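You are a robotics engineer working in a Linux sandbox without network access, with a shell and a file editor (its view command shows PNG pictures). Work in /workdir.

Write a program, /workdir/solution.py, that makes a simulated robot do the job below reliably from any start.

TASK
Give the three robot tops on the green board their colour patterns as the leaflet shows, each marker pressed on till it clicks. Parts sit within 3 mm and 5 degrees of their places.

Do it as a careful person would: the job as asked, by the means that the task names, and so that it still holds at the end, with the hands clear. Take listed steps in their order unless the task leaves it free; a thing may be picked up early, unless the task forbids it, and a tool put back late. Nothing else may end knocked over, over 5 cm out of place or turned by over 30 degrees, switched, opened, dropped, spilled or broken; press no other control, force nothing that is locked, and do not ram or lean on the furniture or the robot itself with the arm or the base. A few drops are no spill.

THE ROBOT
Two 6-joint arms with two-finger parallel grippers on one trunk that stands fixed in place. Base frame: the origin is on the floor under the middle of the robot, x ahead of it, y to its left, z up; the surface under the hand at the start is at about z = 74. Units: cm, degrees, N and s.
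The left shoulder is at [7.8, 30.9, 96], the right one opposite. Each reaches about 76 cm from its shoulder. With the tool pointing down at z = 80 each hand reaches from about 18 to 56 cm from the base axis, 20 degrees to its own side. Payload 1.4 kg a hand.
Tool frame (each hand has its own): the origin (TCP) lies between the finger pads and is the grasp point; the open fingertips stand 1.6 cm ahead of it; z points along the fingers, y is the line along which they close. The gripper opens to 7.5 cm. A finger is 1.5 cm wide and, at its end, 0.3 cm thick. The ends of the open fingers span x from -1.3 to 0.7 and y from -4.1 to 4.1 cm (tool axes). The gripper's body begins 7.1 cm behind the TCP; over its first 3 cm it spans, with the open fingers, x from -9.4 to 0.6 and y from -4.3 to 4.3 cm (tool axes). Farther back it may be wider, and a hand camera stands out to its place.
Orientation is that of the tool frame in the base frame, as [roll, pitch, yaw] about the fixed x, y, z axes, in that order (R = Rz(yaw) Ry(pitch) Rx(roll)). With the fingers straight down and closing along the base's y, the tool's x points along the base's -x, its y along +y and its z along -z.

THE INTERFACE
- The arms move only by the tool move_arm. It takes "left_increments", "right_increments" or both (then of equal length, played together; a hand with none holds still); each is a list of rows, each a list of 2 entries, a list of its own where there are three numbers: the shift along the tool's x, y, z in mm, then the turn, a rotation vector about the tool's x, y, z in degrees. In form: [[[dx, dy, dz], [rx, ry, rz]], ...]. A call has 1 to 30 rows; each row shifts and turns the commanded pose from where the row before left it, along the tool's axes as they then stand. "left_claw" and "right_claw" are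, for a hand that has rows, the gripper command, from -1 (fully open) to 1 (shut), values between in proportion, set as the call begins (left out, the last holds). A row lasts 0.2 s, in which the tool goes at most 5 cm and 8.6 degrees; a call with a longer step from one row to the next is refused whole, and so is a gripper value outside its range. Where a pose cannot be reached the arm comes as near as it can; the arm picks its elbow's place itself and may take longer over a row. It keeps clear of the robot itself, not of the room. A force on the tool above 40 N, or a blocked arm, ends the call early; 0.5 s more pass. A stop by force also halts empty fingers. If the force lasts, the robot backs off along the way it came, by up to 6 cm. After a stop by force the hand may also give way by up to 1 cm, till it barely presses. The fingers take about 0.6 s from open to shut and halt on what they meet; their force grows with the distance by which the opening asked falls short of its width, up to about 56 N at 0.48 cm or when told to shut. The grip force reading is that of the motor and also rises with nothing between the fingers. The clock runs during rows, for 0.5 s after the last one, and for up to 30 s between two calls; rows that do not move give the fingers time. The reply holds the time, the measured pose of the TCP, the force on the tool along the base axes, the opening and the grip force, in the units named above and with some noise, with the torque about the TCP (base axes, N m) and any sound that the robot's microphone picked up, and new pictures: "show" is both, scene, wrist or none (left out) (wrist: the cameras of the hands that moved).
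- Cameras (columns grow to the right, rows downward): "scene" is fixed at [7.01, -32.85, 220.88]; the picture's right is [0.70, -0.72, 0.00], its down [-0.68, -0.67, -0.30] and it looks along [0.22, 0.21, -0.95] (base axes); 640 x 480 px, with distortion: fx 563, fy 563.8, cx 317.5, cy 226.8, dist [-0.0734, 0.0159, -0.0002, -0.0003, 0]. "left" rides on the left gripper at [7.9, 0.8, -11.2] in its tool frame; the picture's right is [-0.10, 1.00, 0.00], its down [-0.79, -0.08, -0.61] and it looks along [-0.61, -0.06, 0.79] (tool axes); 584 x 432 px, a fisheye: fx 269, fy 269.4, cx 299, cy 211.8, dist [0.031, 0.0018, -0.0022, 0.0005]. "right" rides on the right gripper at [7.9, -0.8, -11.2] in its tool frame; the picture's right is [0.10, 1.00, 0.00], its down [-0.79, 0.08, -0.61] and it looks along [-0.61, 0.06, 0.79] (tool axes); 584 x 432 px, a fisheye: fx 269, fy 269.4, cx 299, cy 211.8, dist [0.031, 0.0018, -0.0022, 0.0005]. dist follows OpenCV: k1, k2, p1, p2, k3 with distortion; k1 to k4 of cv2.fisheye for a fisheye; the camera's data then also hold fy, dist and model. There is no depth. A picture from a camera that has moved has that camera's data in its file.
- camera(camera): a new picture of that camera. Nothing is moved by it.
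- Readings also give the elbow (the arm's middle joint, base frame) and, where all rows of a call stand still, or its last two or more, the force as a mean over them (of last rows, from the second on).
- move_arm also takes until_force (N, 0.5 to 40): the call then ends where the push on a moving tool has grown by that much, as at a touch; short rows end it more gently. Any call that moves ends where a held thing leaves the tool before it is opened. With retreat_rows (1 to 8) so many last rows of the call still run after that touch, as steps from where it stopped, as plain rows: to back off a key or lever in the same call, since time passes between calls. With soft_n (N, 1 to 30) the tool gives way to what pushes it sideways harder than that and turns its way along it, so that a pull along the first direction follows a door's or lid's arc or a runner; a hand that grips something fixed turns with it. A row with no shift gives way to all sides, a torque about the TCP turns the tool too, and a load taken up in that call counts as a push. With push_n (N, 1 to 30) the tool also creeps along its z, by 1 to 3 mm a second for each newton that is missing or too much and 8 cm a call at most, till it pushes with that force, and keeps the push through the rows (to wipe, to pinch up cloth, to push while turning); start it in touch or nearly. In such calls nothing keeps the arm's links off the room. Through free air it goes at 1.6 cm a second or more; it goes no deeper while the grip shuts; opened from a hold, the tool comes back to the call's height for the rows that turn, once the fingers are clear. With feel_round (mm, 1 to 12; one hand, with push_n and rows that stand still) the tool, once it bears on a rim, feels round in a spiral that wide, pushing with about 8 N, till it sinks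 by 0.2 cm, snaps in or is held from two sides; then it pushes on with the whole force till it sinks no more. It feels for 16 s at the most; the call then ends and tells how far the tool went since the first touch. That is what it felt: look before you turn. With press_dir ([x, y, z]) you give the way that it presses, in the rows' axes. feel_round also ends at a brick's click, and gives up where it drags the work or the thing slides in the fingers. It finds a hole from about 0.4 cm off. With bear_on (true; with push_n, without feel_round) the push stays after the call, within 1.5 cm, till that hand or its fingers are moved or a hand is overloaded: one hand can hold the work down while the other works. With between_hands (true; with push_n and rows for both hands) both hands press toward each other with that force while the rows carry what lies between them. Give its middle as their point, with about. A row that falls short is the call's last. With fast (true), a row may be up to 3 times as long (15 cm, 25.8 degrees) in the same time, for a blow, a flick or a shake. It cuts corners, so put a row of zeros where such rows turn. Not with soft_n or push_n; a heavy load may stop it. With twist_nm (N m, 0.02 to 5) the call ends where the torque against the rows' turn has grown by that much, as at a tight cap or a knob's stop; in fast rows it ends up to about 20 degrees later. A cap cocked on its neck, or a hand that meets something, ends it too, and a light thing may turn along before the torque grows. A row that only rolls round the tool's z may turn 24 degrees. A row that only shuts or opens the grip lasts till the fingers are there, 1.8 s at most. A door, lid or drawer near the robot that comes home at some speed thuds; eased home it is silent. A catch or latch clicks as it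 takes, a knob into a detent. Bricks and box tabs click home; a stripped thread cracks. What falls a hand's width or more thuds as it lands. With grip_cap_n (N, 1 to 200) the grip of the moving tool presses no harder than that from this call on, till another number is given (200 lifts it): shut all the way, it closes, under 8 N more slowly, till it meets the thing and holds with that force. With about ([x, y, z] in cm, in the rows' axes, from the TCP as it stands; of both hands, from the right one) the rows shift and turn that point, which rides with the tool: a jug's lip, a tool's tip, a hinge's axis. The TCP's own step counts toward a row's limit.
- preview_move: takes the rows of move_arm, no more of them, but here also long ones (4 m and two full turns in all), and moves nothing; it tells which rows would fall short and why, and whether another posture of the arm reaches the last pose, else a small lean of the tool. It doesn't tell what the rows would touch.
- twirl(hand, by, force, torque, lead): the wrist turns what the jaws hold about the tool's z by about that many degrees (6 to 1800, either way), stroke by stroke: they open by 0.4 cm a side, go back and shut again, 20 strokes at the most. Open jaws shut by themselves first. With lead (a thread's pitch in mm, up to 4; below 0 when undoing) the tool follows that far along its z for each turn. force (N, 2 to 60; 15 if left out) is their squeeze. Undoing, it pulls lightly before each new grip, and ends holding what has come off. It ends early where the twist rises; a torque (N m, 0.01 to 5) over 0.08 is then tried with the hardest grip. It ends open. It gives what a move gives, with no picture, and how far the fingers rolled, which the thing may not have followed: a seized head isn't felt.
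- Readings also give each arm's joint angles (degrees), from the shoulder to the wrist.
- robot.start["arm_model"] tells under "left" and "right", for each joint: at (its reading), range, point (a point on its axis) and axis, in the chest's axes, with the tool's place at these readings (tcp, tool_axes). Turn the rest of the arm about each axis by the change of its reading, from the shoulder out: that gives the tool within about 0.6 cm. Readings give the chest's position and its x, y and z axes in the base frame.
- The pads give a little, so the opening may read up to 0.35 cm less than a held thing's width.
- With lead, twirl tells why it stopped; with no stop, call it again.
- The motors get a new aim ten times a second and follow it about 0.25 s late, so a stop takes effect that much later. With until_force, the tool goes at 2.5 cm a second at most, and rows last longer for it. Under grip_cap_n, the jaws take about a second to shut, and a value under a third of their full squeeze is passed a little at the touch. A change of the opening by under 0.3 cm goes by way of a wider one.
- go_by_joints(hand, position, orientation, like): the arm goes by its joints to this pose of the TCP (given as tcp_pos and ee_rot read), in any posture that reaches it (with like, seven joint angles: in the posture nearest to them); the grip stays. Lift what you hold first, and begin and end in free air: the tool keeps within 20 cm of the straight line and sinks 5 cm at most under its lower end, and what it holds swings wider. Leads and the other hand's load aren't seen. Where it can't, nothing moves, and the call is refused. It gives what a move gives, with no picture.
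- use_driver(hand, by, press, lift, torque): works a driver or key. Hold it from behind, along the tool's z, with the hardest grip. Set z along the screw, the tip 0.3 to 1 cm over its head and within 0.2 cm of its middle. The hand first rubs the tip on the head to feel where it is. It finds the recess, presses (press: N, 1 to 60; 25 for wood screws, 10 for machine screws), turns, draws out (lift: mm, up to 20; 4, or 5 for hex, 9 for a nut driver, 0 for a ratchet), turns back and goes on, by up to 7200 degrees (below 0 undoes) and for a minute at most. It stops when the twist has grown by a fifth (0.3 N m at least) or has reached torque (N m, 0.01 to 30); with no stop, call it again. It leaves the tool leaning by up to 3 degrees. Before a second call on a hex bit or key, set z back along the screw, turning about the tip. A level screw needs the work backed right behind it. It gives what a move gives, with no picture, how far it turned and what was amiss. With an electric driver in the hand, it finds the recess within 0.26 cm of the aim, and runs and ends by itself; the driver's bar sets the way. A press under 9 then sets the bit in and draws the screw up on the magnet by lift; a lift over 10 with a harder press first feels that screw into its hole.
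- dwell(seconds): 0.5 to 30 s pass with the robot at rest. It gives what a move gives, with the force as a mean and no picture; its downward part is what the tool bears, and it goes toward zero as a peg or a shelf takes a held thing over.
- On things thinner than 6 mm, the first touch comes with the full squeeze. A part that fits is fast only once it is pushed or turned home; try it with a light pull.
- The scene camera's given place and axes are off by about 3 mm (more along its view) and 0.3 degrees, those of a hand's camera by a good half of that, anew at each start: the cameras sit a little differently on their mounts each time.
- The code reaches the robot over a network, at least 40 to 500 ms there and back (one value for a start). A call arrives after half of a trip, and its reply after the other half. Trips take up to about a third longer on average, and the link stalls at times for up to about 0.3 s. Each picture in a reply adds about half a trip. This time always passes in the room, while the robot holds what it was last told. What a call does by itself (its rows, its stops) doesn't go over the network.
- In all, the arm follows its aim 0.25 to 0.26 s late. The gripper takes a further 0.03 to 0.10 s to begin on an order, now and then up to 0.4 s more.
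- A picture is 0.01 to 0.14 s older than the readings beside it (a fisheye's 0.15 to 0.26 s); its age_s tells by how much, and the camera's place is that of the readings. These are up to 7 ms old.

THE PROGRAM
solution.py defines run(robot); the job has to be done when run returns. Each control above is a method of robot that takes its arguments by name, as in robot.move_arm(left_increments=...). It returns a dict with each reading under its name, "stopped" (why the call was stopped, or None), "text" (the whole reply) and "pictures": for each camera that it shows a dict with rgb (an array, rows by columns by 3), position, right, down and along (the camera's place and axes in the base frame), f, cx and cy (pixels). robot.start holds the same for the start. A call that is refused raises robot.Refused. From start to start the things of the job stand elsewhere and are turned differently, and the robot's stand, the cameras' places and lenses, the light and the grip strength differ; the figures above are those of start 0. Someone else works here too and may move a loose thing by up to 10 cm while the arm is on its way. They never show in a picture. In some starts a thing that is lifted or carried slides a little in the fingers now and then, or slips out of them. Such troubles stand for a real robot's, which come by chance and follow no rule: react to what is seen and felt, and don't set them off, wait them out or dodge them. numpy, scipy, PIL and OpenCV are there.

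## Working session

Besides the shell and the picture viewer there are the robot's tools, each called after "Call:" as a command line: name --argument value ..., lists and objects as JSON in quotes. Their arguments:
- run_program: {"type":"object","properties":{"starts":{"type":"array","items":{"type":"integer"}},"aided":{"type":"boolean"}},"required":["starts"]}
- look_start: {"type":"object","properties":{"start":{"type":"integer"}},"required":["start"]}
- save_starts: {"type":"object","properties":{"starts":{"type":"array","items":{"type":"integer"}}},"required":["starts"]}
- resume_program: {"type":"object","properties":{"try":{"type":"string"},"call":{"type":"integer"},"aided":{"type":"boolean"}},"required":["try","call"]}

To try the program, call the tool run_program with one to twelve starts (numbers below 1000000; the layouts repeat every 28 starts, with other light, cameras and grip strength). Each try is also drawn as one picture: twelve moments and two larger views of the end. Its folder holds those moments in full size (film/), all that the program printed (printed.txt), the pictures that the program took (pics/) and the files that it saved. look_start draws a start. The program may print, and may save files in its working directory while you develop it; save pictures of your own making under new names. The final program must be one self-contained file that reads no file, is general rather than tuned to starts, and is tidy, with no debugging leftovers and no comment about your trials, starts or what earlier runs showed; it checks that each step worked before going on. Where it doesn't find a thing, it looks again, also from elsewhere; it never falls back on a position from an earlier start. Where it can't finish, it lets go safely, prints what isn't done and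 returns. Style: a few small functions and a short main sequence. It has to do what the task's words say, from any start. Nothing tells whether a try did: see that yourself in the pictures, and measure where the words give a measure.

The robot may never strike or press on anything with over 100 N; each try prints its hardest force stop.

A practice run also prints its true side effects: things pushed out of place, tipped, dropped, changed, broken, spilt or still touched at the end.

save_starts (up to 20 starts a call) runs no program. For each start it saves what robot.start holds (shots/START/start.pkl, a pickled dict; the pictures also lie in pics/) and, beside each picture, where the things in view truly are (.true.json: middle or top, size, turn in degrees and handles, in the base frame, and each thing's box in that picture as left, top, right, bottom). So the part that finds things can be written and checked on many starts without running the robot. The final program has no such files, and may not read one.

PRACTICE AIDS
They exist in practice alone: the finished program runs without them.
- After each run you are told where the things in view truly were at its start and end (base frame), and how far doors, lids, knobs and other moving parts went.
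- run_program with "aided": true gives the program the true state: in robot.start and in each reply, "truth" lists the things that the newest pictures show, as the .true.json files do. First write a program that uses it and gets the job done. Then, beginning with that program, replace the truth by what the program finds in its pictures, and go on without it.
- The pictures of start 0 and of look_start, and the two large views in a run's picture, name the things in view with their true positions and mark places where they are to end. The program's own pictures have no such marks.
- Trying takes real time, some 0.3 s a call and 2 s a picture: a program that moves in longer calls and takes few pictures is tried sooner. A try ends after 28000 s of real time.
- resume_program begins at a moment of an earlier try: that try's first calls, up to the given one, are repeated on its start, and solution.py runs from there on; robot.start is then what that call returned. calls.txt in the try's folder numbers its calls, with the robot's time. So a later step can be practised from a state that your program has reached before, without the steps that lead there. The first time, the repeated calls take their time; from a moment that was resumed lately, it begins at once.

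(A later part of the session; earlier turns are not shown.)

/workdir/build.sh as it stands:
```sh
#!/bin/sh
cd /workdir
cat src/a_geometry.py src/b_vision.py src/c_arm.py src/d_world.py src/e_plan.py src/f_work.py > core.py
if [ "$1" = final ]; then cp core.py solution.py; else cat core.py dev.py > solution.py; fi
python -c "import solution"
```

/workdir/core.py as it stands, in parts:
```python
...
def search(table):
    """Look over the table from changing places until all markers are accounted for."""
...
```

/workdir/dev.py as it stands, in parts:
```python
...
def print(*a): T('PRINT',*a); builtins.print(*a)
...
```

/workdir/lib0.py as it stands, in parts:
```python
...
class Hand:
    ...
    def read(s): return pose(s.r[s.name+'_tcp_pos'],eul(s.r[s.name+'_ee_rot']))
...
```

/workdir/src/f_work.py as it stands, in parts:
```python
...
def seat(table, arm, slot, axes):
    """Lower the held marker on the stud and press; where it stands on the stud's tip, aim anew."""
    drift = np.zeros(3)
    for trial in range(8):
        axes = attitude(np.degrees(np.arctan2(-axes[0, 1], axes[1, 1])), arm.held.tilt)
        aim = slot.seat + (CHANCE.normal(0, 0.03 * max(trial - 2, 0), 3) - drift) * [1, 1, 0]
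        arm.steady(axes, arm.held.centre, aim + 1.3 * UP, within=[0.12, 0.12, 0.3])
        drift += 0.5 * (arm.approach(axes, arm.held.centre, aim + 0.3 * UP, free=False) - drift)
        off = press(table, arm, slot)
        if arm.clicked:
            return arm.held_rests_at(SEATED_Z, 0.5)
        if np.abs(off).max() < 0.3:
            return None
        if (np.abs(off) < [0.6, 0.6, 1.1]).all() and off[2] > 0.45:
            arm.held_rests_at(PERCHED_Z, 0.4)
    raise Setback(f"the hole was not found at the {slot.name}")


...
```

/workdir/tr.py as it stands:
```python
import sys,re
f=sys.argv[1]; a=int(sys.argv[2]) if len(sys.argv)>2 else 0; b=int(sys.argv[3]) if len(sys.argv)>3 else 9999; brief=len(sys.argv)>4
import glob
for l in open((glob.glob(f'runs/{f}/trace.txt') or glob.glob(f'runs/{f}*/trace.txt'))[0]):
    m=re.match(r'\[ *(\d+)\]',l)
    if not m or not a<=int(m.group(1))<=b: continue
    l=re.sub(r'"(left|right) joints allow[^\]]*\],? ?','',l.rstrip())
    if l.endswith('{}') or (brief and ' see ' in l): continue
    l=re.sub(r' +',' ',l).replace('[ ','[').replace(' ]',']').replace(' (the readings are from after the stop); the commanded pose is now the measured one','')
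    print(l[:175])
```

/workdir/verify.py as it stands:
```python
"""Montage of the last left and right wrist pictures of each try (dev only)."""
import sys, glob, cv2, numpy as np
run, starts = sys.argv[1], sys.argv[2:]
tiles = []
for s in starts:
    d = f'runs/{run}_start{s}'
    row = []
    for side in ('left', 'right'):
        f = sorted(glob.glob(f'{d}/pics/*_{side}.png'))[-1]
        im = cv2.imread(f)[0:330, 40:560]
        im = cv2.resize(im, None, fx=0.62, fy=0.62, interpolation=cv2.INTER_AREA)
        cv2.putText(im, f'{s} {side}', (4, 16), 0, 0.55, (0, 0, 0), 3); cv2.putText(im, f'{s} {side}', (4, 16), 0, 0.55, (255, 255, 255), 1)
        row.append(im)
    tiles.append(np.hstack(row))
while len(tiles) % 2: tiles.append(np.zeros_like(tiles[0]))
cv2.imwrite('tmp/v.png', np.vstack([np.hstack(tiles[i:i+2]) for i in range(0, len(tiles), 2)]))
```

```bash
cd /workdir && ./build.sh final && md5sum solution.py && python tr.py 030_start106 84 152
```

```text
8df3fdbfcb34b637d34ef51a2334533d  solution.py
[84] appr free z 77.70 miss [-0.04 0.05 0.02] F [-4.09, 2.63, 0.85]
[85] appr TOUCH z 76.70 miss [0.04 0.04 0.04] F [-3.3, 2.79, 1.04]
[85] press
[86] see l fix 9 shown 4 jump 0.13 w 3.87 held [-0. 0.05 1.88] t 19.8 sc 1.010 off [0.06 0.01 0.35] F [-3.46, 2.24, 4.04] true [36.2, 4.1, 77.0] 0
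[87] see l fix 9 shown 4 jump 0.14 w 3.87 held [0.05 0.05 1.78] t 19.8 sc 1.010 off [0.05 0.08 0.43] F [-1.31, 0.75, 8.14] true [36.2, 4.1, 77.0] 0
[88] see l fix 10 shown 4 jump 0.14 w 3.87 held [0.03 0.05 1.8] t 19.8 sc 1.010 off [0.06 0.06 0.41] F [-0.45, -0.03, 12.34] true [36.2, 4.1, 77.0] 0
[89] appr free z 77.70 miss [0.1 -0.02 -0.09] F [-3.95, 2.53, 1.08]
[90] appr TOUCH z 76.70 miss [0.11 -0.11 0.35] F [-4.07, 3.56, 2.85]
[90] press
[91] see l fix 9 shown 4 jump 0.29 w 3.87 held [0.03 0.06 1.79] t 19.8 sc 1.010 off [-0.09 -0.22 0.41] F [-1.7, 1.26, 4.15] true [36.1, 3.8, 77.0] 0
[92] see l fix 9 shown 4 jump 0.14 w 3.87 held [0.03 0.05 1.8] t 19.8 sc 1.010 off [-0.09 -0.23 0.4] F [-0.77, 0.39, 7.68] true [36.1, 3.8, 77.0] 0
[93] see l fix 9 shown 4 jump 0.16 w 3.87 held [0.01 0.05 1.85] t 19.8 sc 1.010 off [-0.07 -0.26 0.37] F [0.53, -0.61, 14.57] true [36.1, 3.8, 77.0] 0
[94] appr free z 77.70 miss [0.07 -0.1 0.11] F [-3.33, 2.42, 0.69]
[95] appr TOUCH z 76.70 miss [0.03 -0. 0.3] F [-4.26, 3.19, 3.2]
[95] press
[96] see l fix 9 shown 4 jump 0.29 w 3.87 held [-0. 0.05 1.89] t 19.8 sc 1.010 off [-0.31 -0.11 0.35] F [-1.47, 1.01, 4.05] true [35.9, 4.0, 77.0] 0
[97] appr free z 77.70 miss [-0.02 0.05 -0.04] F [-3.91, 3.07, 0.81]
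[98] appr TOUCH z 76.70 miss [0.02 0.1 0.09] F [-3.61, 2.9, 1.48]
[98] press
[99] see l fix 9 shown 3 jump 0.05 w 3.87 held [0.03 0.04 1.82] t 19.8 sc 1.010 off [-0.1 0.11 0.38] F [-2.03, 1.49, 3.84] true [36.1, 4.1, 77.0] 0
[100] see l fix 9 shown 4 jump 0.15 w 3.87 held [0.02 0.05 1.82] t 19.8 sc 1.010 off [-0.09 0.11 0.37] F [-1.17, 0.1, 7.37] true [36.1, 4.1, 77.0] 0
[101] see l fix 9 shown 4 jump 0.12 w 3.87 held [0.02 0.05 1.85] t 19.8 sc 1.010 off [-0.08 0.08 0.35] F [-0.05, -0.44, 13.77] true [36.1, 4.1, 77.0] 0
[102] appr free z 77.70 miss [-0.08 0.02 0.] F [-3.84, 3.2, 1.02]
[103] appr TOUCH z 76.70 miss [0.04 -0.02 0.28] F [-4.03, 3.03, 2.44]
[103] press
[104] see l fix 9 shown 4 jump 0.27 w 3.87 held [0.02 0.05 1.83] t 19.8 sc 1.010 off [-0.36 -0.15 0.38] F [-2.12, 1.51, 4.29] true [35.8, 3.9, 77.0] 0
[105] appr free z 77.70 miss [0.05 0.02 0.01] F [-3.31, 2.96, 0.9]
[106] appr TOUCH z 76.70 miss [0. 0.01 0.13] F [-4.13, 3.03, 2.22]
[106] press
[107] see l fix 9 shown 4 jump 0.05 w 3.87 held [0. 0.05 1.88] t 19.8 sc 1.010 off [-0.08 -0.11 0.34] F [-2.64, 1.62, 3.96] true [36.1, 4.0, 77.0] 0
[108] see l fix 9 shown 4 jump 0.14 w 3.87 held [-0.01 0.05 1.89] t 19.8 sc 1.010 off [-0.07 -0.13 0.33] F [-1.8, 0.88, 7.79] true [36.1, 4.0, 77.0] 0
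[109] see l fix 9 shown 4 jump 0.13 w 3.87 held [0.02 0.05 1.83] t 19.8 sc 1.010 off [-0.07 -0.08 0.37] F [-0.53, 0.23, 12.44] true [36.1, 4.0, 77.0] 0
[110] appr free z 77.70 miss [-0.03 0.11 -0.] F [-3.87, 2.94, 1.22]
[111] appr TOUCH z 76.70 miss [0.08 -0.15 0.31] F [-4.16, 3.09, 3.2]
[111] press
[112] see l fix 9 shown 4 jump 0.32 w 3.87 held [0.02 0.06 1.82] t 19.8 sc 1.010 off [-0.3 -0.3 0.4] F [-2.64, 1.79, 4.47] true [35.9, 3.7, 77.0] 1
[113] appr free z 77.70 miss [0.06 -0.14 -0.03] F [-4.06, 2.77, 0.69]
[114] appr free z 77.70 miss [-0.03 0.03 0.01] F [-3.48, 2.87, 0.98]
[115] appr TOUCH z 76.70 miss [-0. -0.01 0.13] F [-3.79, 2.78, 2.13]
[115] press
[116] see l fix 9 shown 4 jump 0.06 w 3.87 held [0.02 0.05 1.84] t 19.8 sc 1.010 off [-0.13 0.02 0.36] F [-2.48, 1.96, 3.94] true [36.0, 4.1, 77.0] 1
[117] see l fix 9 shown 4 jump 0.16 w 3.87 held [0.03 0.05 1.8] t 19.8 sc 1.010 off [-0.12 0.04 0.38] F [0.3, -0.33, 9.11] true [36.0, 4.0, 77.0] 1
[118] see l fix 9 shown 4 jump 0.15 w 3.87 held [0.04 0.05 1.79] t 19.8 sc 1.010 off [-0.1 0.04 0.38] F [0.49, -0.41, 14.58] true [36.1, 4.0, 77.0] 1
[118] PRINT Setback: the hole was not found at the near right of the left top.
[118] set_down
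[120] appr free z 78.00 miss [-0.08 -0.02 -0.05] F [-3.94, 0.1, 1.2]
[120] see l fix 12 shown 0 jump 1.00 w 3.87 held [0.07 0.05 1.74] t 19.8 sc 1.010 off [39.09 22.21 77.64] F [-3.94, 0.1, 1.2] true [38.8, 23.4, 77.8] 1
[121] appr TOUCH z 74.41 miss [-0.13 -0.01 -0.02] F [-3.28, 0.16, 1.77]
[121] let_go
[124] see l fix 13 shown 1 jump 0.20 w 5.39
[124] pick left green [39.75 22.75 74.49] tilt 12 t=369.0
[126] appr free z 77.49 miss [0.1 0.06 0.04] F [-3.7, 0.18, 1.18]
[126] see l fix 16 shown 5 jump 0.36 w 5.78 m [39.77 22.84 74.5] e 0.10 off [0.2 0.11 3.35] F [-3.7, 0.18, 1.18] true [39.6, 24.0, 74.5] 0
[127] appr free z 76.10 miss [-0.01 -0.04 0.01] F [-4.07, 0.25, 1.21]
[128] appr TOUCH z 73.70 miss [-0.12 0.09 0.55] F [-6.32, 0.56, 7.28]
[128] ground 0.05
[129] appr free z 74.55 miss [-0.04 0.04 0.02] F [-3.67, 0.07, 1.78]
[130] fit near right of the left top [36.5 2.64 76.4]
[132] appr free z 78.60 miss [0.1 -0.02 0.08] F [-3.87, 3.3, 0.81]
[132] see l fix 9 shown 3 jump 0.46 w 3.87 held [-0.02 0.05 1.88] t 12.0 sc 1.010 off [0.56 0.16 2.02] F [-3.87, 3.3, 0.81] true [36.8, 4.2, 78.7] 1
[133] appr free z 77.70 miss [-0.07 0.03 0.02] F [-3.63, 3.36, 0.59]
[134] appr TOUCH z 76.70 miss [0.01 -0.03 0.01] F [-3.79, 2.81, 1.26]
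[134] press
[135] see l fix 9 shown 4 jump 0.16 w 3.87 held [0.02 0.05 1.81] t 12.0 sc 1.010 off [0.09 -0. 0.37] F [-1.59, 1.16, 3.8] true [36.3, 4.0, 77.0] 0
[136] see l fix 9 shown 4 jump 0.13 w 3.87 held [0.02 0.05 1.8] t 12.0 sc 1.010 off [0.09 0.01 0.38] F [-0.76, 0.67, 7.59] true [36.3, 4.0, 77.0] 0
[137] see l fix 9 shown 4 jump 0.16 w 3.87 held [0.05 0.05 1.74] t 12.0 sc 1.010 off [0.09 0.05 0.42] F [-0.59, 0.62, 12.37] true [36.3, 4.0, 77.0] 0
[138] appr free z 77.70 miss [0.07 -0.14 0.01] F [-3.56, 3.31, 0.93]
[139] appr free z 77.70 miss [0.02 0.02 0.06] F [-3.91, 3.07, 1.24]
[140] appr TOUCH z 76.70 miss [0.18 -0.2 0.36] F [-4.66, 3.63, 3.34]
[140] press
[141] see l fix 9 shown 4 jump 0.22 w 3.87 held [-0.02 0.05 1.87] t 12.0 sc 1.010 off [-0.03 -0.36 0.34] F [-2.02, 1.78, 4.89] true [36.1, 3.7, 77.0] 1
[142] appr free z 77.70 miss [0.05 -0.04 -0.02] F [-3.88, 3.31, 0.73]
[143] appr TOUCH z 76.70 miss [-0. -0.04 0.1] F [-3.99, 3.25, 1.42]
[143] press
[144] see l fix 9 shown 4 jump 0.03 w 3.87 held [0.01 0.06 1.82] t 12.0 sc 1.010 off [-0.15 0.06 0.39] F [-3.1, 2.37, 4.2] true [36.0, 4.1, 77.0] 0
[145] see l fix 9 shown 4 jump 0.10 w 3.87 held [0.02 0.06 1.8] t 12.0 sc 1.010 off [-0.14 0.07 0.4] F [-1.55, 1.39, 7.94] true [36.0, 4.1, 77.0] 0
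[146] see l fix 8 shown 3 jump 0.15 w 3.87 held [0.05 0.06 1.74] t 12.0 sc 1.010 off [-0.15 0.1 0.45] F [-0.32, -0.32, 12.78] true [36.0, 4.1, 77.0] 1
[147] appr free z 77.70 miss [0.09 -0.04 0.04] F [-3.9, 2.95, 0.81]
[148] appr TOUCH z 76.70 miss [0.07 -0.12 0.45] F [-4.39, 4.04, 4.06]
[148] press
[149] see l fix 8 shown 3 jump 0.24 w 3.87 held [0.09 0.06 1.67] t 12.0 sc 1.005 off [-0.18 -0.08 0.5] F [-2.34, 1.87, 4.52] true [36.0, 3.8, 77.0] 0
[150] appr free z 77.70 miss [-0.1 0.02 -0.03] F [-3.96, 2.91, 0.8]
[151] appr TOUCH z 76.70 miss [0.12 -0.14 0.26] F [-4.59, 3.34, 3.0]
[151] press
[152] see l fix 9 shown 4 jump 0.08 w 3.87 held [0.06 0.06 1.74] t 12.0 sc 1.001 off [0.09 -0.06 0.07] F [-1.11, 0.73, 2.47] true [36.3, 3.9, 76.6] 0
```

```bash
cd /workdir && python - <<'EOF'
import glob,re,numpy as np,collections
rows=[]
for f in sorted(glob.glob('runs/0[123]*/trace.txt')):
    run=int(f.split('/')[1][:3])
    if run<19: continue
    L=open(f).read().split('\n')
    i=0
    while i<len(L):
        if re.match(r'\[ *\d+\] press *$',L[i]):
            j=i+1; last=None; snap=False; n=0
            while j<len(L) and (' see ' in L[j] or '!!' in L[j]):
                if '!!' in L[j] and 'snap' in L[j]: snap=True
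                m=re.search(r'off \[([^\]]*)\].*true \[([^\]]*)\] (\S+)',L[j])
                if m: last=(np.array(m.group(1).split(),float),np.array(m.group(2).split(','),float),m.group(3)); n+=1
                j+=1
            if last is not None: rows.append((f,snap,n,*last))
            i=j
        else: i+=1
print(len(rows),'presses', sum(r[1] for r in rows),'clicked')
tab=collections.defaultdict(collections.Counter)
for f,snap,n,off,true,tilt in rows:
    if snap or np.abs(off[:2]).max()>0.6: continue
    tab[round(np.floor(off[2]/0.05)*0.05,2)][true[2]]+=1
for k in sorted(tab): print(k,dict(sorted(tab[k].items())))
z=np.array([r[3][2] for r in rows if r[1]]); print('clicked est z',np.percentile(z,[0,1,10,50,90,99,100]))
EOF
```

```text
1088 presses 600 clicked
0.25 {np.float64(76.6): 1}
0.3 {np.float64(77.0): 3}
0.35 {np.float64(76.6): 1, np.float64(76.8): 2, np.float64(77.0): 5}
0.4 {np.float64(76.6): 1, np.float64(77.0): 15}
0.45 {np.float64(77.0): 11}
0.5 {np.float64(76.9): 2, np.float64(77.0): 34}
0.55 {np.float64(77.0): 207, np.float64(77.1): 1}
0.6 {np.float64(77.0): 161, np.float64(77.1): 4}
0.65 {np.float64(77.0): 33}
0.7 {np.float64(77.0): 4}
0.75 {np.float64(76.9): 1, np.float64(77.0): 2}
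clicked est z [-0.2  -0.17 -0.11 -0.02  0.1   0.2   0.24]
```

```bash
cd /workdir && cp -r src old/src_029 && sed -i 's/\.all() and off\[2\] > 0\.45:/.all() and off[2] > 0.3:/' src/f_work.py && ./build.sh final && diff old/final_028.py solution.py; python -c "import solution" && md5sum solution.py
```

```text
1012c1012
<         if (np.abs(off) < [0.6, 0.6, 1.1]).all() and off[2] > 0.45:
---
>         if (np.abs(off) < [0.6, 0.6, 1.1]).all() and off[2] > 0.3:
3deea5aa1dc6f41fcb031db00c9d8515  solution.py
```

Call:
run_program --starts '[106,124,125,126,127,134,142,500003,777777,999999,31415,271828]' --aided false

```text
start 106: the program ran to its end; ended at 740 s after 259 calls; force stops 0; side effects: none; picture: runs/031_start106/film.png
truly, at the start (base frame, cm): team marker middle [51.5, -44.4, 74.5], turned -96.0 degrees; number marker middle [29.4, 30.6, 74.5], turned -143.0 degrees; number marker middle [27.5, -33.2, 74.5], turned 163.0 degrees; number marker middle [37.0, 34.2, 74.5], turned 125.0 degrees; number marker middle [37.9, -54.0, 74.5], turned 65.0 degrees; team marker middle [25.4, 23.3, 74.5], turned -11.0 degrees; number marker middle [52.6, 8.5, 74.5], turned 48.0 degrees; number marker middle [19.9, -32.9, 74.5], turned 119.0 degrees; number marker middle [33.4, 21.4, 74.5], turned 17.0 degrees; number marker middle [25.5, -9.4, 74.5], turned 36.0 degrees; team marker middle [23.3, 12.7, 74.5], turned -20.0 degrees; number marker middle [22.0, -19.8, 74.5], turned 160.0 degrees; number marker middle [37.3, -39.0, 74.5], turned -22.0 degrees; number marker middle [23.0, 0.2, 74.5], turned 8.0 degrees; number marker middle [24.9, -40.6, 74.5], turned -108.0 degrees
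truly, at the end (base frame, cm): team marker middle [39.8, -27.3, 76.4], turned -55.0 degrees; number marker middle [45.3, 5.8, 76.4], turned -134.0 degrees; number marker middle [36.3, -21.8, 76.4], turned 157.0 degrees; number marker middle [45.3, 12.8, 76.4], turned 104.0 degrees; number marker middle [36.3, -32.8, 76.4], turned 116.0 degrees; team marker middle [39.8, -9.0, 76.4], turned 11.0 degrees; number marker middle [36.3, 3.8, 76.4], turned -8.0 degrees; number marker middle [36.3, -14.5, 76.4], turned 150.0 degrees; number marker middle [45.3, -12.5, 76.4], turned -7.0 degrees; team marker middle [39.8, 9.3, 76.4], turned -59.0 degrees; number marker middle [36.3, -3.5, 76.4], turned -179.0 degrees; number marker middle [45.3, -23.8, 76.4], turned 73.0 degrees; number marker middle [45.3, -5.5, 76.4], turned -31.0 degrees; number marker middle [45.3, -30.8, 76.4], turned -39.0 degrees
Setback: a green marker is not where it was.

start 124: the program ran to its end; ended at 740 s after 242 calls; force stops 0; side effects: none; picture: runs/031_start124/film.png
truly, at the start (base frame, cm): team marker middle [35.3, -7.1, 74.5], turned -90.0 degrees; number marker middle [44.7, 49.8, 74.5], turned -16.0 degrees; number marker middle [51.4, -37.8, 74.5], turned 31.0 degrees; number marker middle [61.5, 33.5, 74.5], turned 150.0 degrees; number marker middle [44.1, -40.0, 74.5], turned 161.0 degrees; team marker middle [35.4, 4.4, 74.5], turned -50.0 degrees; number marker middle [34.5, 36.4, 74.5], turned -142.0 degrees; number marker middle [56.8, -25.9, 74.5], turned 176.0 degrees; number marker middle [62.8, 48.0, 74.5], turned -107.0 degrees; number marker middle [33.0, 19.3, 74.5], turned -167.0 degrees; team marker middle [35.6, 12.4,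 74.5], turned -7.0 degrees; number marker middle [36.7, -30.2, 74.5], turned -101.0 degrees; number marker middle [36.1, -22.3, 74.5], turned 101.0 degrees; number marker middle [52.9, 39.4, 74.5], turned -51.0 degrees; number marker middle [64.0, -36.1, 74.5], turned -53.0 degrees
truly, at the end (base frame, cm): team marker middle [49.8, -12.3, 76.4], turned -107.0 degrees; number marker middle [55.3, 20.8, 76.4], turned -53.0 degrees; number marker middle [46.3, -6.8, 76.4], turned 30.0 degrees; number marker middle [46.3, 18.8, 76.4], turned 141.0 degrees; number marker middle [46.3, -17.8, 76.4], turned -167.0 degrees; team marker middle [49.8, 6.0, 76.4], turned -38.0 degrees; number marker middle [55.3, 27.8, 76.4], turned -158.0 degrees; number marker middle [46.3, 11.5, 76.4], turned -172.0 degrees; number marker middle [46.3, 29.8, 76.4], turned -134.0 degrees; number marker middle [55.3, 2.5, 76.4], turned -176.0 degrees; team marker middle [49.8, 24.3, 76.4], turned 16.0 degrees; number marker middle [46.3, 0.5, 76.4], turned -64.0 degrees; number marker middle [55.3, -8.8, 76.4], turned 110.0 degrees; number marker middle [55.3, 9.5, 76.4], turned -74.0 degrees; number marker middle [55.3, -15.8, 76.4], turned -31.0 degrees

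start 125: the program ran to its end; ended at 691 s after 272 calls; force stops 0; side effects: none; picture: runs/031_start125/film.png
truly, at the start (base frame, cm): team marker middle [20.6, -13.6, 74.5], turned -156.0 degrees; number marker middle [26.3, 16.8, 74.5], turned 121.0 degrees; number marker middle [42.5, -37.9, 74.5], turned -121.0 degrees; number marker middle [31.4, 29.7, 74.5], turned 99.0 degrees; number marker middle [48.4, -45.8, 74.5], turned 88.0 degrees; team marker middle [27.6, -37.2, 74.5], turned -12.0 degrees; number marker middle [20.7, 25.6, 74.5], turned -101.0 degrees; number marker middle [18.8, -24.9, 74.5], turned 82.0 degrees; number marker middle [54.0, 34.6, 74.5], turned -172.0 degrees; number marker middle [55.0, -2.4, 74.5], turned -105.0 degrees; team marker middle [45.9, 41.0, 74.5], turned -160.0 degrees; number marker middle [23.6, 4.1, 74.5], turned -148.0 degrees; number marker middle [27.0, -22.7, 74.5], turned -108.0 degrees; number marker middle [20.4, 36.3, 74.5], turned 94.0 degrees; number marker middle [49.6, -34.5, 74.5], turned 10.0 degrees; leaflet middle [70.3, 2.9, 87.3], turned -86.0 degrees
truly, at the end (base frame, cm): team marker middle [39.8, -22.3, 76.4], turned -179.0 degrees; number marker middle [45.3, -0.5, 76.4], turned 91.0 degrees; number marker middle [36.3, -9.5, 76.4], turned -85.0 degrees; number marker middle [45.3, 17.8, 76.4], turned 93.0 degrees; number marker middle [36.3, -27.8, 76.4], turned 142.0 degrees; team marker middle [39.8, -4.0, 76.4], turned 65.0 degrees; number marker middle [36.3, 8.8, 76.4], turned 153.0 degrees; number marker middle [36.3, -16.8, 76.4], turned 67.0 degrees; number marker middle [36.3, 19.8, 76.4], turned 134.0 degrees; number marker middle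 [36.3, 1.5, 76.4], turned -59.0 degrees; team marker middle [39.8, 14.3, 76.4], turned 159.0 degrees; number marker middle [45.3, -7.5, 76.4], turned 160.0 degrees; number marker middle [45.3, -18.8, 76.4], turned -101.0 degrees; number marker middle [45.3, 10.8, 76.4], turned -37.0 degrees; number marker middle [45.3, -25.8, 76.4], turned 61.0 degrees
Setback: the right arm fell short.
Setback: the right arm fell short.

start 126: the program ran to its end; ended at 790 s after 273 calls; force stops 0; side effects: none; picture: runs/031_start126/film.png
truly, at the start (base frame, cm): team marker middle [24.9, -21.8, 74.5], turned -175.0 degrees; number marker middle [73.3, 19.4, 74.5], turned -158.0 degrees; number marker middle [35.8, -50.0, 74.5], turned 32.0 degrees; number marker middle [57.2, -0.6, 74.5], turned 16.0 degrees; number marker middle [37.9, -34.9, 74.5], turned 128.0 degrees; team marker middle [30.5, -2.9, 74.5], turned -136.0 degrees; number marker middle [25.7, 11.8, 74.5], turned -176.0 degrees; number marker middle [57.6, -24.4, 74.5], turned 131.0 degrees; number marker middle [69.5, 26.4, 74.5], turned 9.0 degrees; number marker middle [40.7, 28.2, 74.5], turned -2.0 degrees; team marker middle [25.5, 28.3, 74.5], turned -109.0 degrees; number marker middle [28.2, -11.9, 74.5], turned -39.0 degrees; number marker middle [29.9, -31.3, 74.5], turned 46.0 degrees; number marker middle [44.8, 36.9, 74.5], turned 8.0 degrees; number marker middle [54.8, -35.8, 74.5], turned -22.0 degrees
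truly, at the end (base frame, cm): team marker middle [44.8, -22.3, 76.4], turned 134.0 degrees; number marker middle [50.3, -0.5, 76.4], turned -135.0 degrees; number marker middle [41.3, -16.8, 76.4], turned 55.0 degrees; number marker middle [50.3, -7.5, 76.4], turned 24.0 degrees; number marker middle [50.3, -25.8, 76.4], turned -158.0 degrees; team marker middle [44.8, -4.0, 76.4], turned -153.0 degrees; number marker middle [41.3, 8.8, 76.4], turned -103.0 degrees; number marker middle [41.3, -9.5, 76.4], turned 155.0 degrees; number marker middle [41.3, 19.8, 76.4], turned -5.0 degrees; number marker middle [50.3, 17.8, 76.4], turned 26.0 degrees; team marker middle [44.8, 14.3, 76.4], turned -66.0 degrees; number marker middle [41.3, 1.5, 76.4], turned -16.0 degrees; number marker middle [50.3, -18.8, 76.4], turned 64.0 degrees; number marker middle [50.3, 10.8, 76.4], turned -25.0 degrees; number marker middle [41.3, -27.8, 76.4], turned 28.0 degrees
Setback: a yellow marker lies elsewhere than planned.

start 127: the program ran to its end; ended at 744 s after 267 calls; force stops 0; side effects: none; picture: runs/031_start127/film.png
truly, at the start (base frame, cm): team marker middle [31.9, -30.8, 74.5], turned 177.0 degrees; number marker middle [27.9, 27.7, 74.5], turned 0.0 degrees; number marker middle [44.5, -48.0, 74.5], turned 141.0 degrees; number marker middle [50.8, 19.5, 74.5], turned 24.0 degrees; number marker middle [33.3, -50.8, 74.5], turned -71.0 degrees; team marker middle [31.6, -3.8, 74.5], turned 84.0 degrees; number marker middle [28.3, 20.0, 74.5], turned -76.0 degrees; number marker middle [32.3, -43.1, 74.5], turned 20.0 degrees; number marker middle [42.0, 23.2, 74.5], turned 97.0 degrees; number marker middle [29.7, -15.9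, 74.5], turned -150.0 degrees; team marker middle [67.9, 18.3, 74.5], turned -26.0 degrees; number marker middle [25.4, -26.6, 74.5], turned 10.0 degrees; number marker middle [25.0, -47.0, 74.5], turned -53.0 degrees; number marker middle [30.7, 7.2, 74.5], turned 87.0 degrees; number marker middle [64.9, -48.5, 74.5], turned -11.0 degrees; leaflet middle [72.3, -17.1, 87.3], turned -106.0 degrees
truly, at the end (base frame, cm): team marker middle [44.8, -32.3, 76.4], turned 176.0 degrees; number marker middle [50.3, 0.8, 76.4], turned 22.0 degrees; number marker middle [41.3, -26.8, 76.4], turned 161.0 degrees; number marker middle [41.3, -1.2, 76.4], turned -35.0 degrees; number marker middle [41.3, -37.8, 76.4], turned -27.0 degrees; team marker middle [44.8, -14.0, 76.4], turned 46.0 degrees; number marker middle [50.3, 7.8, 76.4], turned -39.0 degrees; number marker middle [41.3, -19.5, 76.4], turned 42.0 degrees; number marker middle [41.3, 9.8, 76.4], turned 78.0 degrees; number marker middle [50.3, -17.5, 76.4], turned -176.0 degrees; team marker middle [44.8, 4.3, 76.4], turned -58.0 degrees; number marker middle [41.3, -8.5, 76.4], turned -59.0 degrees; number marker middle [50.3, -28.8, 76.4], turned 20.0 degrees; number marker middle [50.3, -10.5, 76.4], turned 65.0 degrees; number marker middle [50.3, -35.8, 76.4], turned 10.0 degrees
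Setback: a yellow marker lies elsewhere than planned.

start 134: the program ran to its end; ended at 664 s after 241 calls; force stops 0; side effects: none; picture: runs/031_start134/film.png
truly, at the start (base frame, cm): team marker middle [51.5, -44.4, 74.5], turned -96.0 degrees; number marker middle [29.4, 30.6, 74.5], turned -143.0 degrees; number marker middle [27.5, -33.2, 74.5], turned 163.0 degrees; number marker middle [37.0, 34.2, 74.5], turned 125.0 degrees; number marker middle [37.9, -54.0, 74.5], turned 65.0 degrees; team marker middle [25.4, 23.3, 74.5], turned -11.0 degrees; number marker middle [52.6, 8.5, 74.5], turned 48.0 degrees; number marker middle [19.8, -32.9, 74.5], turned 119.0 degrees; number marker middle [33.4, 21.4, 74.5], turned 17.0 degrees; number marker middle [25.5, -9.4, 74.5], turned 36.0 degrees; team marker middle [23.3, 12.7, 74.5], turned -20.0 degrees; number marker middle [22.0, -19.8, 74.5], turned 160.0 degrees; number marker middle [37.3, -39.0, 74.5], turned -22.0 degrees; number marker middle [23.0, 0.2, 74.5], turned 8.0 degrees; number marker middle [24.9, -40.7, 74.5], turned -108.0 degrees; leaflet middle [69.1, -8.1, 87.3], turned -85.0 degrees
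truly, at the end (base frame, cm): team marker middle [39.8, -27.3, 76.4], turned -55.0 degrees; number marker middle [45.3, 5.8, 76.4], turned -134.0 degrees; number marker middle [36.3, -21.8, 76.4], turned 157.0 degrees; number marker middle [45.3, 12.8, 76.4], turned 103.0 degrees; number marker middle [36.3, -32.8, 76.4], turned 116.0 degrees; team marker middle [39.8, -9.0, 76.4], turned -60.0 degrees; number marker middle [36.3, 3.8, 76.4], turned -8.0 degrees; number marker middle [36.3, -14.5, 76.4], turned 139.0 degrees; number marker middle [36.3, 14.8, 76.4], turned 69.0 degrees; number marker middle [45.3, -12.5, 76.4], turned -6.0 degrees; team marker middle [39.8, 9.3, 76.4], turned -58.0 degrees; number marker middle [36.3, -3.5, 76.4], turned 171.0 degrees; number marker middle [45.3, -23.8, 76.4], turned 73.0 degrees; number marker middle [45.3, -5.5, 76.4], turned -30.0 degrees; number marker middle [45.3, -30.8, 76.4], turned -49.0 degrees
Setback: a green marker lies elsewhere than planned.

start 142: the program ran to its end; ended at 853 s after 305 calls; force stops 0; side effects: none; picture: runs/031_start142/film.png
truly, at the start (base frame, cm): team marker middle [36.6, -9.8, 74.5], turned -5.0 degrees; number marker middle [63.6, 28.4, 74.5], turned 63.0 degrees; number marker middle [31.7, -27.6, 74.5], turned 52.0 degrees; number marker middle [76.6, 25.7, 74.5], turned -175.0 degrees; number marker middle [27.6, -4.5, 74.5], turned 9.0 degrees; team marker middle [29.7, 15.0, 74.5], turned 36.0 degrees; number marker middle [36.4, 50.6, 74.5], turned 166.0 degrees; number marker middle [67.9, -30.5, 74.5], turned -157.0 degrees; number marker middle [33.9, 40.2, 74.5], turned -8.0 degrees; number marker middle [51.9, 38.9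, 74.5], turned -121.0 degrees; team marker middle [32.8, 26.4, 74.5], turned -4.0 degrees; number marker middle [48.2, -36.7, 74.5], turned -176.0 degrees; number marker middle [29.4, -11.8, 74.5], turned 115.0 degrees; number marker middle [56.0, 49.9, 74.5], turned -96.0 degrees; number marker middle [40.9, -31.4, 74.5], turned 147.0 degrees
truly, at the end (base frame, cm): team marker middle [49.8, -12.3, 76.4], turned 4.0 degrees; number marker middle [55.3, 9.5, 76.4], turned 53.0 degrees; number marker middle [55.3, 2.5, 76.4], turned 39.0 degrees; number marker middle [46.3, -6.8, 76.4], turned 59.0 degrees; number marker middle [55.3, -8.8, 76.4], turned -28.0 degrees; team marker middle [49.8, 6.0, 76.4], turned 40.0 degrees; number marker middle [55.3, 27.8, 76.4], turned 129.0 degrees; number marker middle [46.3, 11.5, 76.4], turned -91.0 degrees; number marker middle [46.3, 29.8, 76.4], turned -37.0 degrees; number marker middle [46.3, 18.8, 76.4], turned -127.0 degrees; team marker middle [49.8, 24.3, 76.4], turned -3.0 degrees; number marker middle [46.3, 0.5, 76.4], turned -130.0 degrees; number marker middle [55.3, -15.8, 76.4], turned 94.0 degrees; number marker middle [55.3, 20.8, 76.4], turned -128.0 degrees; number marker middle [46.3, -17.8, 76.4], turned 166.0 degrees

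start 500003: the program ran to its end; ended at 739 s after 271 calls; force stops 0; side effects: none; picture: runs/031_start500003/film.png
truly, at the start (base frame, cm): team marker middle [30.1, -37.3, 74.5], turned -160.0 degrees; number marker middle [35.7, 33.7, 74.5], turned -40.0 degrees; number marker middle [42.8, -36.7, 74.5], turned -19.0 degrees; number marker middle [52.4, 25.0, 74.5], turned 138.0 degrees; number marker middle [57.9, -38.7, 74.5], turned -66.0 degrees; team marker middle [25.0, -7.7, 74.5], turned 81.0 degrees; number marker middle [21.2, 19.5, 74.5], turned -6.0 degrees; number marker middle [52.7, -23.2, 74.5], turned -63.0 degrees; number marker middle [24.8, 3.3, 74.5], turned -125.0 degrees; number marker middle [21.4, 10.4, 74.5], turned -148.0 degrees; team marker middle [21.5, 28.9, 74.5], turned -156.0 degrees; number marker middle [53.4, -11.5, 74.5], turned -172.0 degrees; number marker middle [26.5, -46.0, 74.5], turned 139.0 degrees; number marker middle [24.6, 37.1, 74.5], turned 133.0 degrees; number marker middle [51.5, -47.8, 74.5], turned 34.0 degrees; leaflet middle [69.8, -8.7, 87.3], turned -99.0 degrees
truly, at the end (base frame, cm): team marker middle [39.8, -22.3, 76.4], turned -111.0 degrees; number marker middle [36.3, 19.8, 76.4], turned -66.0 degrees; number marker middle [36.3, -16.8, 76.4], turned -26.0 degrees; number marker middle [45.3, 17.8, 76.4], turned 127.0 degrees; number marker middle [45.3, -18.8, 76.4], turned -10.0 degrees; team marker middle [39.8, -4.0, 76.4], turned 135.0 degrees; number marker middle [36.3, 8.8, 76.4], turned -36.0 degrees; number marker middle [36.3, -9.5, 76.4], turned -37.0 degrees; number marker middle [45.3, -0.5, 76.4], turned -159.0 degrees; number marker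 middle [45.3, -7.5, 76.4], turned -37.0 degrees; team marker middle [39.8, 14.3, 76.4], turned -177.0 degrees; number marker middle [36.3, 1.5, 76.4], turned -128.0 degrees; number marker middle [45.3, -25.8, 76.4], turned -156.0 degrees; number marker middle [45.3, 10.8, 76.4], turned 36.0 degrees; number marker middle [36.3, -27.8, 76.4], turned 89.0 degrees
Setback: a yellow marker lies elsewhere than planned.

start 777777: the program ran to its end; ended at 773 s after 270 calls; force stops 0; side effects: none; picture: runs/031_start777777/film.png
truly, at the start (base frame, cm): team marker middle [28.6, -21.6, 74.5], turned 123.0 degrees; number marker middle [44.8, 27.9, 74.5], turned 132.0 degrees; number marker middle [27.7, -41.8, 74.5], turned 79.0 degrees; number marker middle [60.1, 40.7, 74.5], turned -175.0 degrees; number marker middle [57.1, -16.8, 74.5], turned 172.0 degrees; team marker middle [30.7, -13.1, 74.5], turned -106.0 degrees; number marker middle [28.1, 14.1, 74.5], turned 91.0 degrees; number marker middle [50.3, -34.0, 74.5], turned -136.0 degrees; number marker middle [24.7, 20.5, 74.5], turned 74.0 degrees; number marker middle [25.3, -3.2, 74.5], turned -69.0 degrees; team marker middle [32.6, 28.1, 74.5], turned -2.0 degrees; number marker middle [23.0, -12.9, 74.5], turned 65.0 degrees; number marker middle [26.5, -31.6, 74.5], turned 145.0 degrees; number marker middle [29.5, 3.8, 74.5], turned 87.0 degrees; number marker middle [48.0, -45.1, 74.5], turned -13.0 degrees
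truly, at the end (base frame, cm): team marker middle [44.8, -22.3, 76.4], turned 104.0 degrees; number marker middle [50.3, 10.8, 76.4], turned 162.0 degrees; number marker middle [41.3, -16.8, 76.4], turned 108.0 degrees; number marker middle [50.3, 17.8, 76.4], turned 158.0 degrees; number marker middle [50.3, -18.8, 76.4], turned -178.0 degrees; team marker middle [44.8, -4.0, 76.4], turned -97.0 degrees; number marker middle [41.3, 8.8, 76.4], turned 155.0 degrees; number marker middle [41.3, -9.5, 76.4], turned -21.0 degrees; number marker middle [41.3, 19.8, 76.4], turned 136.0 degrees; number marker middle [50.3, -7.5, 76.4], turned -126.0 degrees; team marker middle [44.8, 14.3, 76.4], turned -28.0 degrees; number marker middle [41.3, 1.5, 76.4], turned 102.0 degrees; number marker middle [50.3, -25.8, 76.4], turned -154.0 degrees; number marker middle [50.3, -0.5, 76.4], turned 65.0 degrees; number marker middle [41.3, -27.8, 76.4], turned 21.0 degrees
Setback: a blue marker is not where it was.

start 999999: the program ran to its end; ended at 694 s after 259 calls; force stops 0; side effects: none; picture: runs/031_start999999/film.png
truly, at the start (base frame, cm): team marker middle [30.1, -37.3, 74.5], turned -160.0 degrees; number marker middle [35.7, 33.7, 74.5], turned -40.0 degrees; number marker middle [42.8, -36.7, 74.5], turned -19.0 degrees; number marker middle [52.4, 25.0, 74.5], turned 138.0 degrees; number marker middle [57.9, -38.7, 74.5], turned -66.0 degrees; team marker middle [25.0, -7.7, 74.5], turned 81.0 degrees; number marker middle [21.2, 19.5, 74.5], turned -6.0 degrees; number marker middle [52.7, -23.2, 74.5], turned -63.0 degrees; number marker middle [24.8, 3.3, 74.5], turned -125.0 degrees; number marker middle [21.4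, 10.4, 74.5], turned -148.0 degrees; team marker middle [21.5, 28.9, 74.5], turned -156.0 degrees; number marker middle [53.4, -11.5, 74.5], turned -172.0 degrees; number marker middle [26.5, -46.0, 74.5], turned 139.0 degrees; number marker middle [24.6, 37.1, 74.5], turned 133.0 degrees; number marker middle [51.5, -47.8, 74.5], turned 34.0 degrees; leaflet middle [69.8, -8.7, 87.3], turned -99.0 degrees
truly, at the end (base frame, cm): team marker middle [39.8, -22.3, 76.4], turned -109.0 degrees; number marker middle [36.3, 19.8, 76.4], turned -66.0 degrees; number marker middle [36.3, -16.8, 76.4], turned -25.0 degrees; number marker middle [45.3, 17.8, 76.4], turned 127.0 degrees; number marker middle [45.3, -18.8, 76.4], turned -10.0 degrees; team marker middle [39.8, -4.0, 76.4], turned 48.0 degrees; number marker middle [36.3, 8.8, 76.4], turned 43.0 degrees; number marker middle [36.3, -9.5, 76.4], turned -36.0 degrees; number marker middle [45.3, -0.5, 76.4], turned -160.0 degrees; number marker middle [45.3, -7.5, 76.4], turned -38.0 degrees; team marker middle [39.8, 14.3, 76.4], turned -129.0 degrees; number marker middle [36.3, 1.5, 76.4], turned -126.0 degrees; number marker middle [45.3, -25.8, 76.4], turned -146.0 degrees; number marker middle [45.3, 10.8, 76.4], turned 36.0 degrees; number marker middle [36.3, -27.8, 76.4], turned 90.0 degrees

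start 31415: the program ran to its end; ended at 775 s after 287 calls; force stops 0; side effects: none; picture: runs/031_start31415/film.png
truly, at the start (base frame, cm): team marker middle [31.9, -46.9, 74.5], turned -83.0 degrees; number marker middle [30.9, 0.1, 74.5], turned 73.0 degrees; number marker middle [65.5, -23.4, 74.5], turned -83.0 degrees; number marker middle [56.0, 31.8, 74.5], turned 102.0 degrees; number marker middle [37.0, -31.4, 74.5], turned -143.0 degrees; team marker middle [36.7, -23.8, 74.5], turned -97.0 degrees; number marker middle [28.2, -6.5, 74.5], turned 168.0 degrees; number marker middle [48.8, -37.5, 74.5], turned 51.0 degrees; number marker middle [43.3, 34.5, 74.5], turned -165.0 degrees; number marker middle [31.6, 10.4, 74.5], turned 70.0 degrees; team marker middle [56.0, 39.5, 74.5], turned -177.0 degrees; number marker middle [35.6, -12.3, 74.5], turned 85.0 degrees; number marker middle [29.2, -30.2, 74.5], turned -44.0 degrees; number marker middle [31.6, 41.1, 74.5], turned -12.0 degrees; number marker middle [71.3, -35.9, 74.5], turned 78.0 degrees
truly, at the end (base frame, cm): team marker middle [49.8, -22.3, 76.4], turned -39.0 degrees; number marker middle [55.3, -0.5, 76.4], turned 53.0 degrees; number marker middle [46.3, -9.5, 76.4], turned -62.0 degrees; number marker middle [55.3, 17.8, 76.4], turned 86.0 degrees; number marker middle [55.3, -25.8, 76.4], turned -136.0 degrees; team marker middle [49.8, -4.0, 76.4], turned -79.0 degrees; number marker middle [55.3, -7.5, 76.4], turned 115.0 degrees; number marker middle [46.3, -16.8, 76.4], turned 49.0 degrees; number marker middle [46.3, 19.8, 76.4], turned 174.0 degrees; number marker middle [46.3, 8.8, 76.4], turned 110.0 degrees; team marker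 middle [49.8, 14.3, 76.4], turned 161.0 degrees; number marker middle [46.3, 1.5, 76.4], turned 94.0 degrees; number marker middle [55.3, -18.8, 76.4], turned 20.0 degrees; number marker middle [55.3, 10.8, 76.4], turned -59.0 degrees; number marker middle [46.3, -27.8, 76.4], turned 119.0 degrees
Setback: a blue marker lies elsewhere than planned.

start 271828: the program ran to its end; ended at 644 s after 255 calls; force stops 0; side effects: none; picture: runs/031_start271828/film.png
truly, at the start (base frame, cm): team marker middle [49.9, -35.8, 74.5], turned 177.0 degrees; number marker middle [58.6, -3.1, 74.5], turned -23.0 degrees; number marker middle [26.5, -27.8, 74.5], turned -173.0 degrees; number marker middle [34.2, 31.0, 74.5], turned -91.0 degrees; number marker middle [57.7, -30.6, 74.5], turned -85.0 degrees; team marker middle [25.6, -18.9, 74.5], turned 160.0 degrees; number marker middle [42.8, 26.3, 74.5], turned -41.0 degrees; number marker middle [28.9, -49.1, 74.5], turned 178.0 degrees; number marker middle [58.0, 21.9, 74.5], turned -28.0 degrees; number marker middle [30.8, -4.1, 74.5], turned -77.0 degrees; team marker middle [25.6, 29.1, 74.5], turned -141.0 degrees; number marker middle [29.9, 2.8, 74.5], turned -151.0 degrees; number marker middle [39.1, -50.9, 74.5], turned 140.0 degrees; number marker middle [27.3, 12.0, 74.5], turned 39.0 degrees; number marker middle [35.4, -35.1, 74.5], turned -98.0 degrees
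truly, at the end (base frame, cm): team marker middle [44.8, -22.3, 76.4], turned -115.0 degrees; number marker middle [50.3, -0.5, 76.4], turned -17.0 degrees; number marker middle [41.3, -9.5, 76.4], turned 160.0 degrees; number marker middle [50.3, 17.8, 76.4], turned -109.0 degrees; number marker middle [50.3, -18.8, 76.4], turned -39.0 degrees; team marker middle [44.8, -4.0, 76.4], turned 126.0 degrees; number marker middle [41.3, 8.8, 76.4], turned 54.0 degrees; number marker middle [41.3, -16.8, 76.4], turned -131.0 degrees; number marker middle [50.3, 10.8, 76.4], turned -42.0 degrees; number marker middle [41.3, 1.5, 76.4], turned -72.0 degrees; team marker middle [44.8, 14.3, 76.4], turned -101.0 degrees; number marker middle [50.3, -7.5, 76.4], turned 173.0 degrees; number marker middle [41.3, -27.8, 76.4], turned -174.0 degrees; number marker middle [41.3, 19.8, 76.4], turned 83.0 degrees; number marker middle [50.3, -25.8, 76.4], turned -142.0 degrees
```

```bash
cd /workdir && python verify.py 031 106 124 125 126 127 134 142 500003 777777 999999 31415 271828; ls runs/031_start125/pics/*.png | xargs -n1 basename | sed 's/.png//;s/_left/l/;s/_right/r/' | tr '\n' ' '; echo;  ls runs/031_start106/pics/*left.png | xargs -n1 basename | sed 's/.png//;s/_left/l/' | tr '\n' ' '
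```

```text
000l 000r 000_scene 002l 004l 007r 008r 013l 022l 026l 027l 031l 034l 043l 047l 048l 052l 055l 064l 068l 069l 073l 076l 085l 088l 090l 093l 096l 103l 109l 110l 114l 118r 127r 134r 138r 140r 148r 152r 153r 156r 158r 165r 169r 170r 173r 175r 185r 191r 192r 195r 198r 202r 205r 212r 216r 220r 221r 224r 226r 234r 237r 238r 241r 244r 251r 256r 257r 260r 262r 270r 276r 279r 280r 284r 286r 293r 299r 300r 303r 305r 313r 316r 317r 320r 
000l 002l 004l 040l 049l 053l 054l 058l 061l 069l 073l 074l 077l 080l 088l 091l 093l 096l 099l 106l 111l 112l 116l 118l 125l 131l 132l 133l 137l 140l 144l 
```

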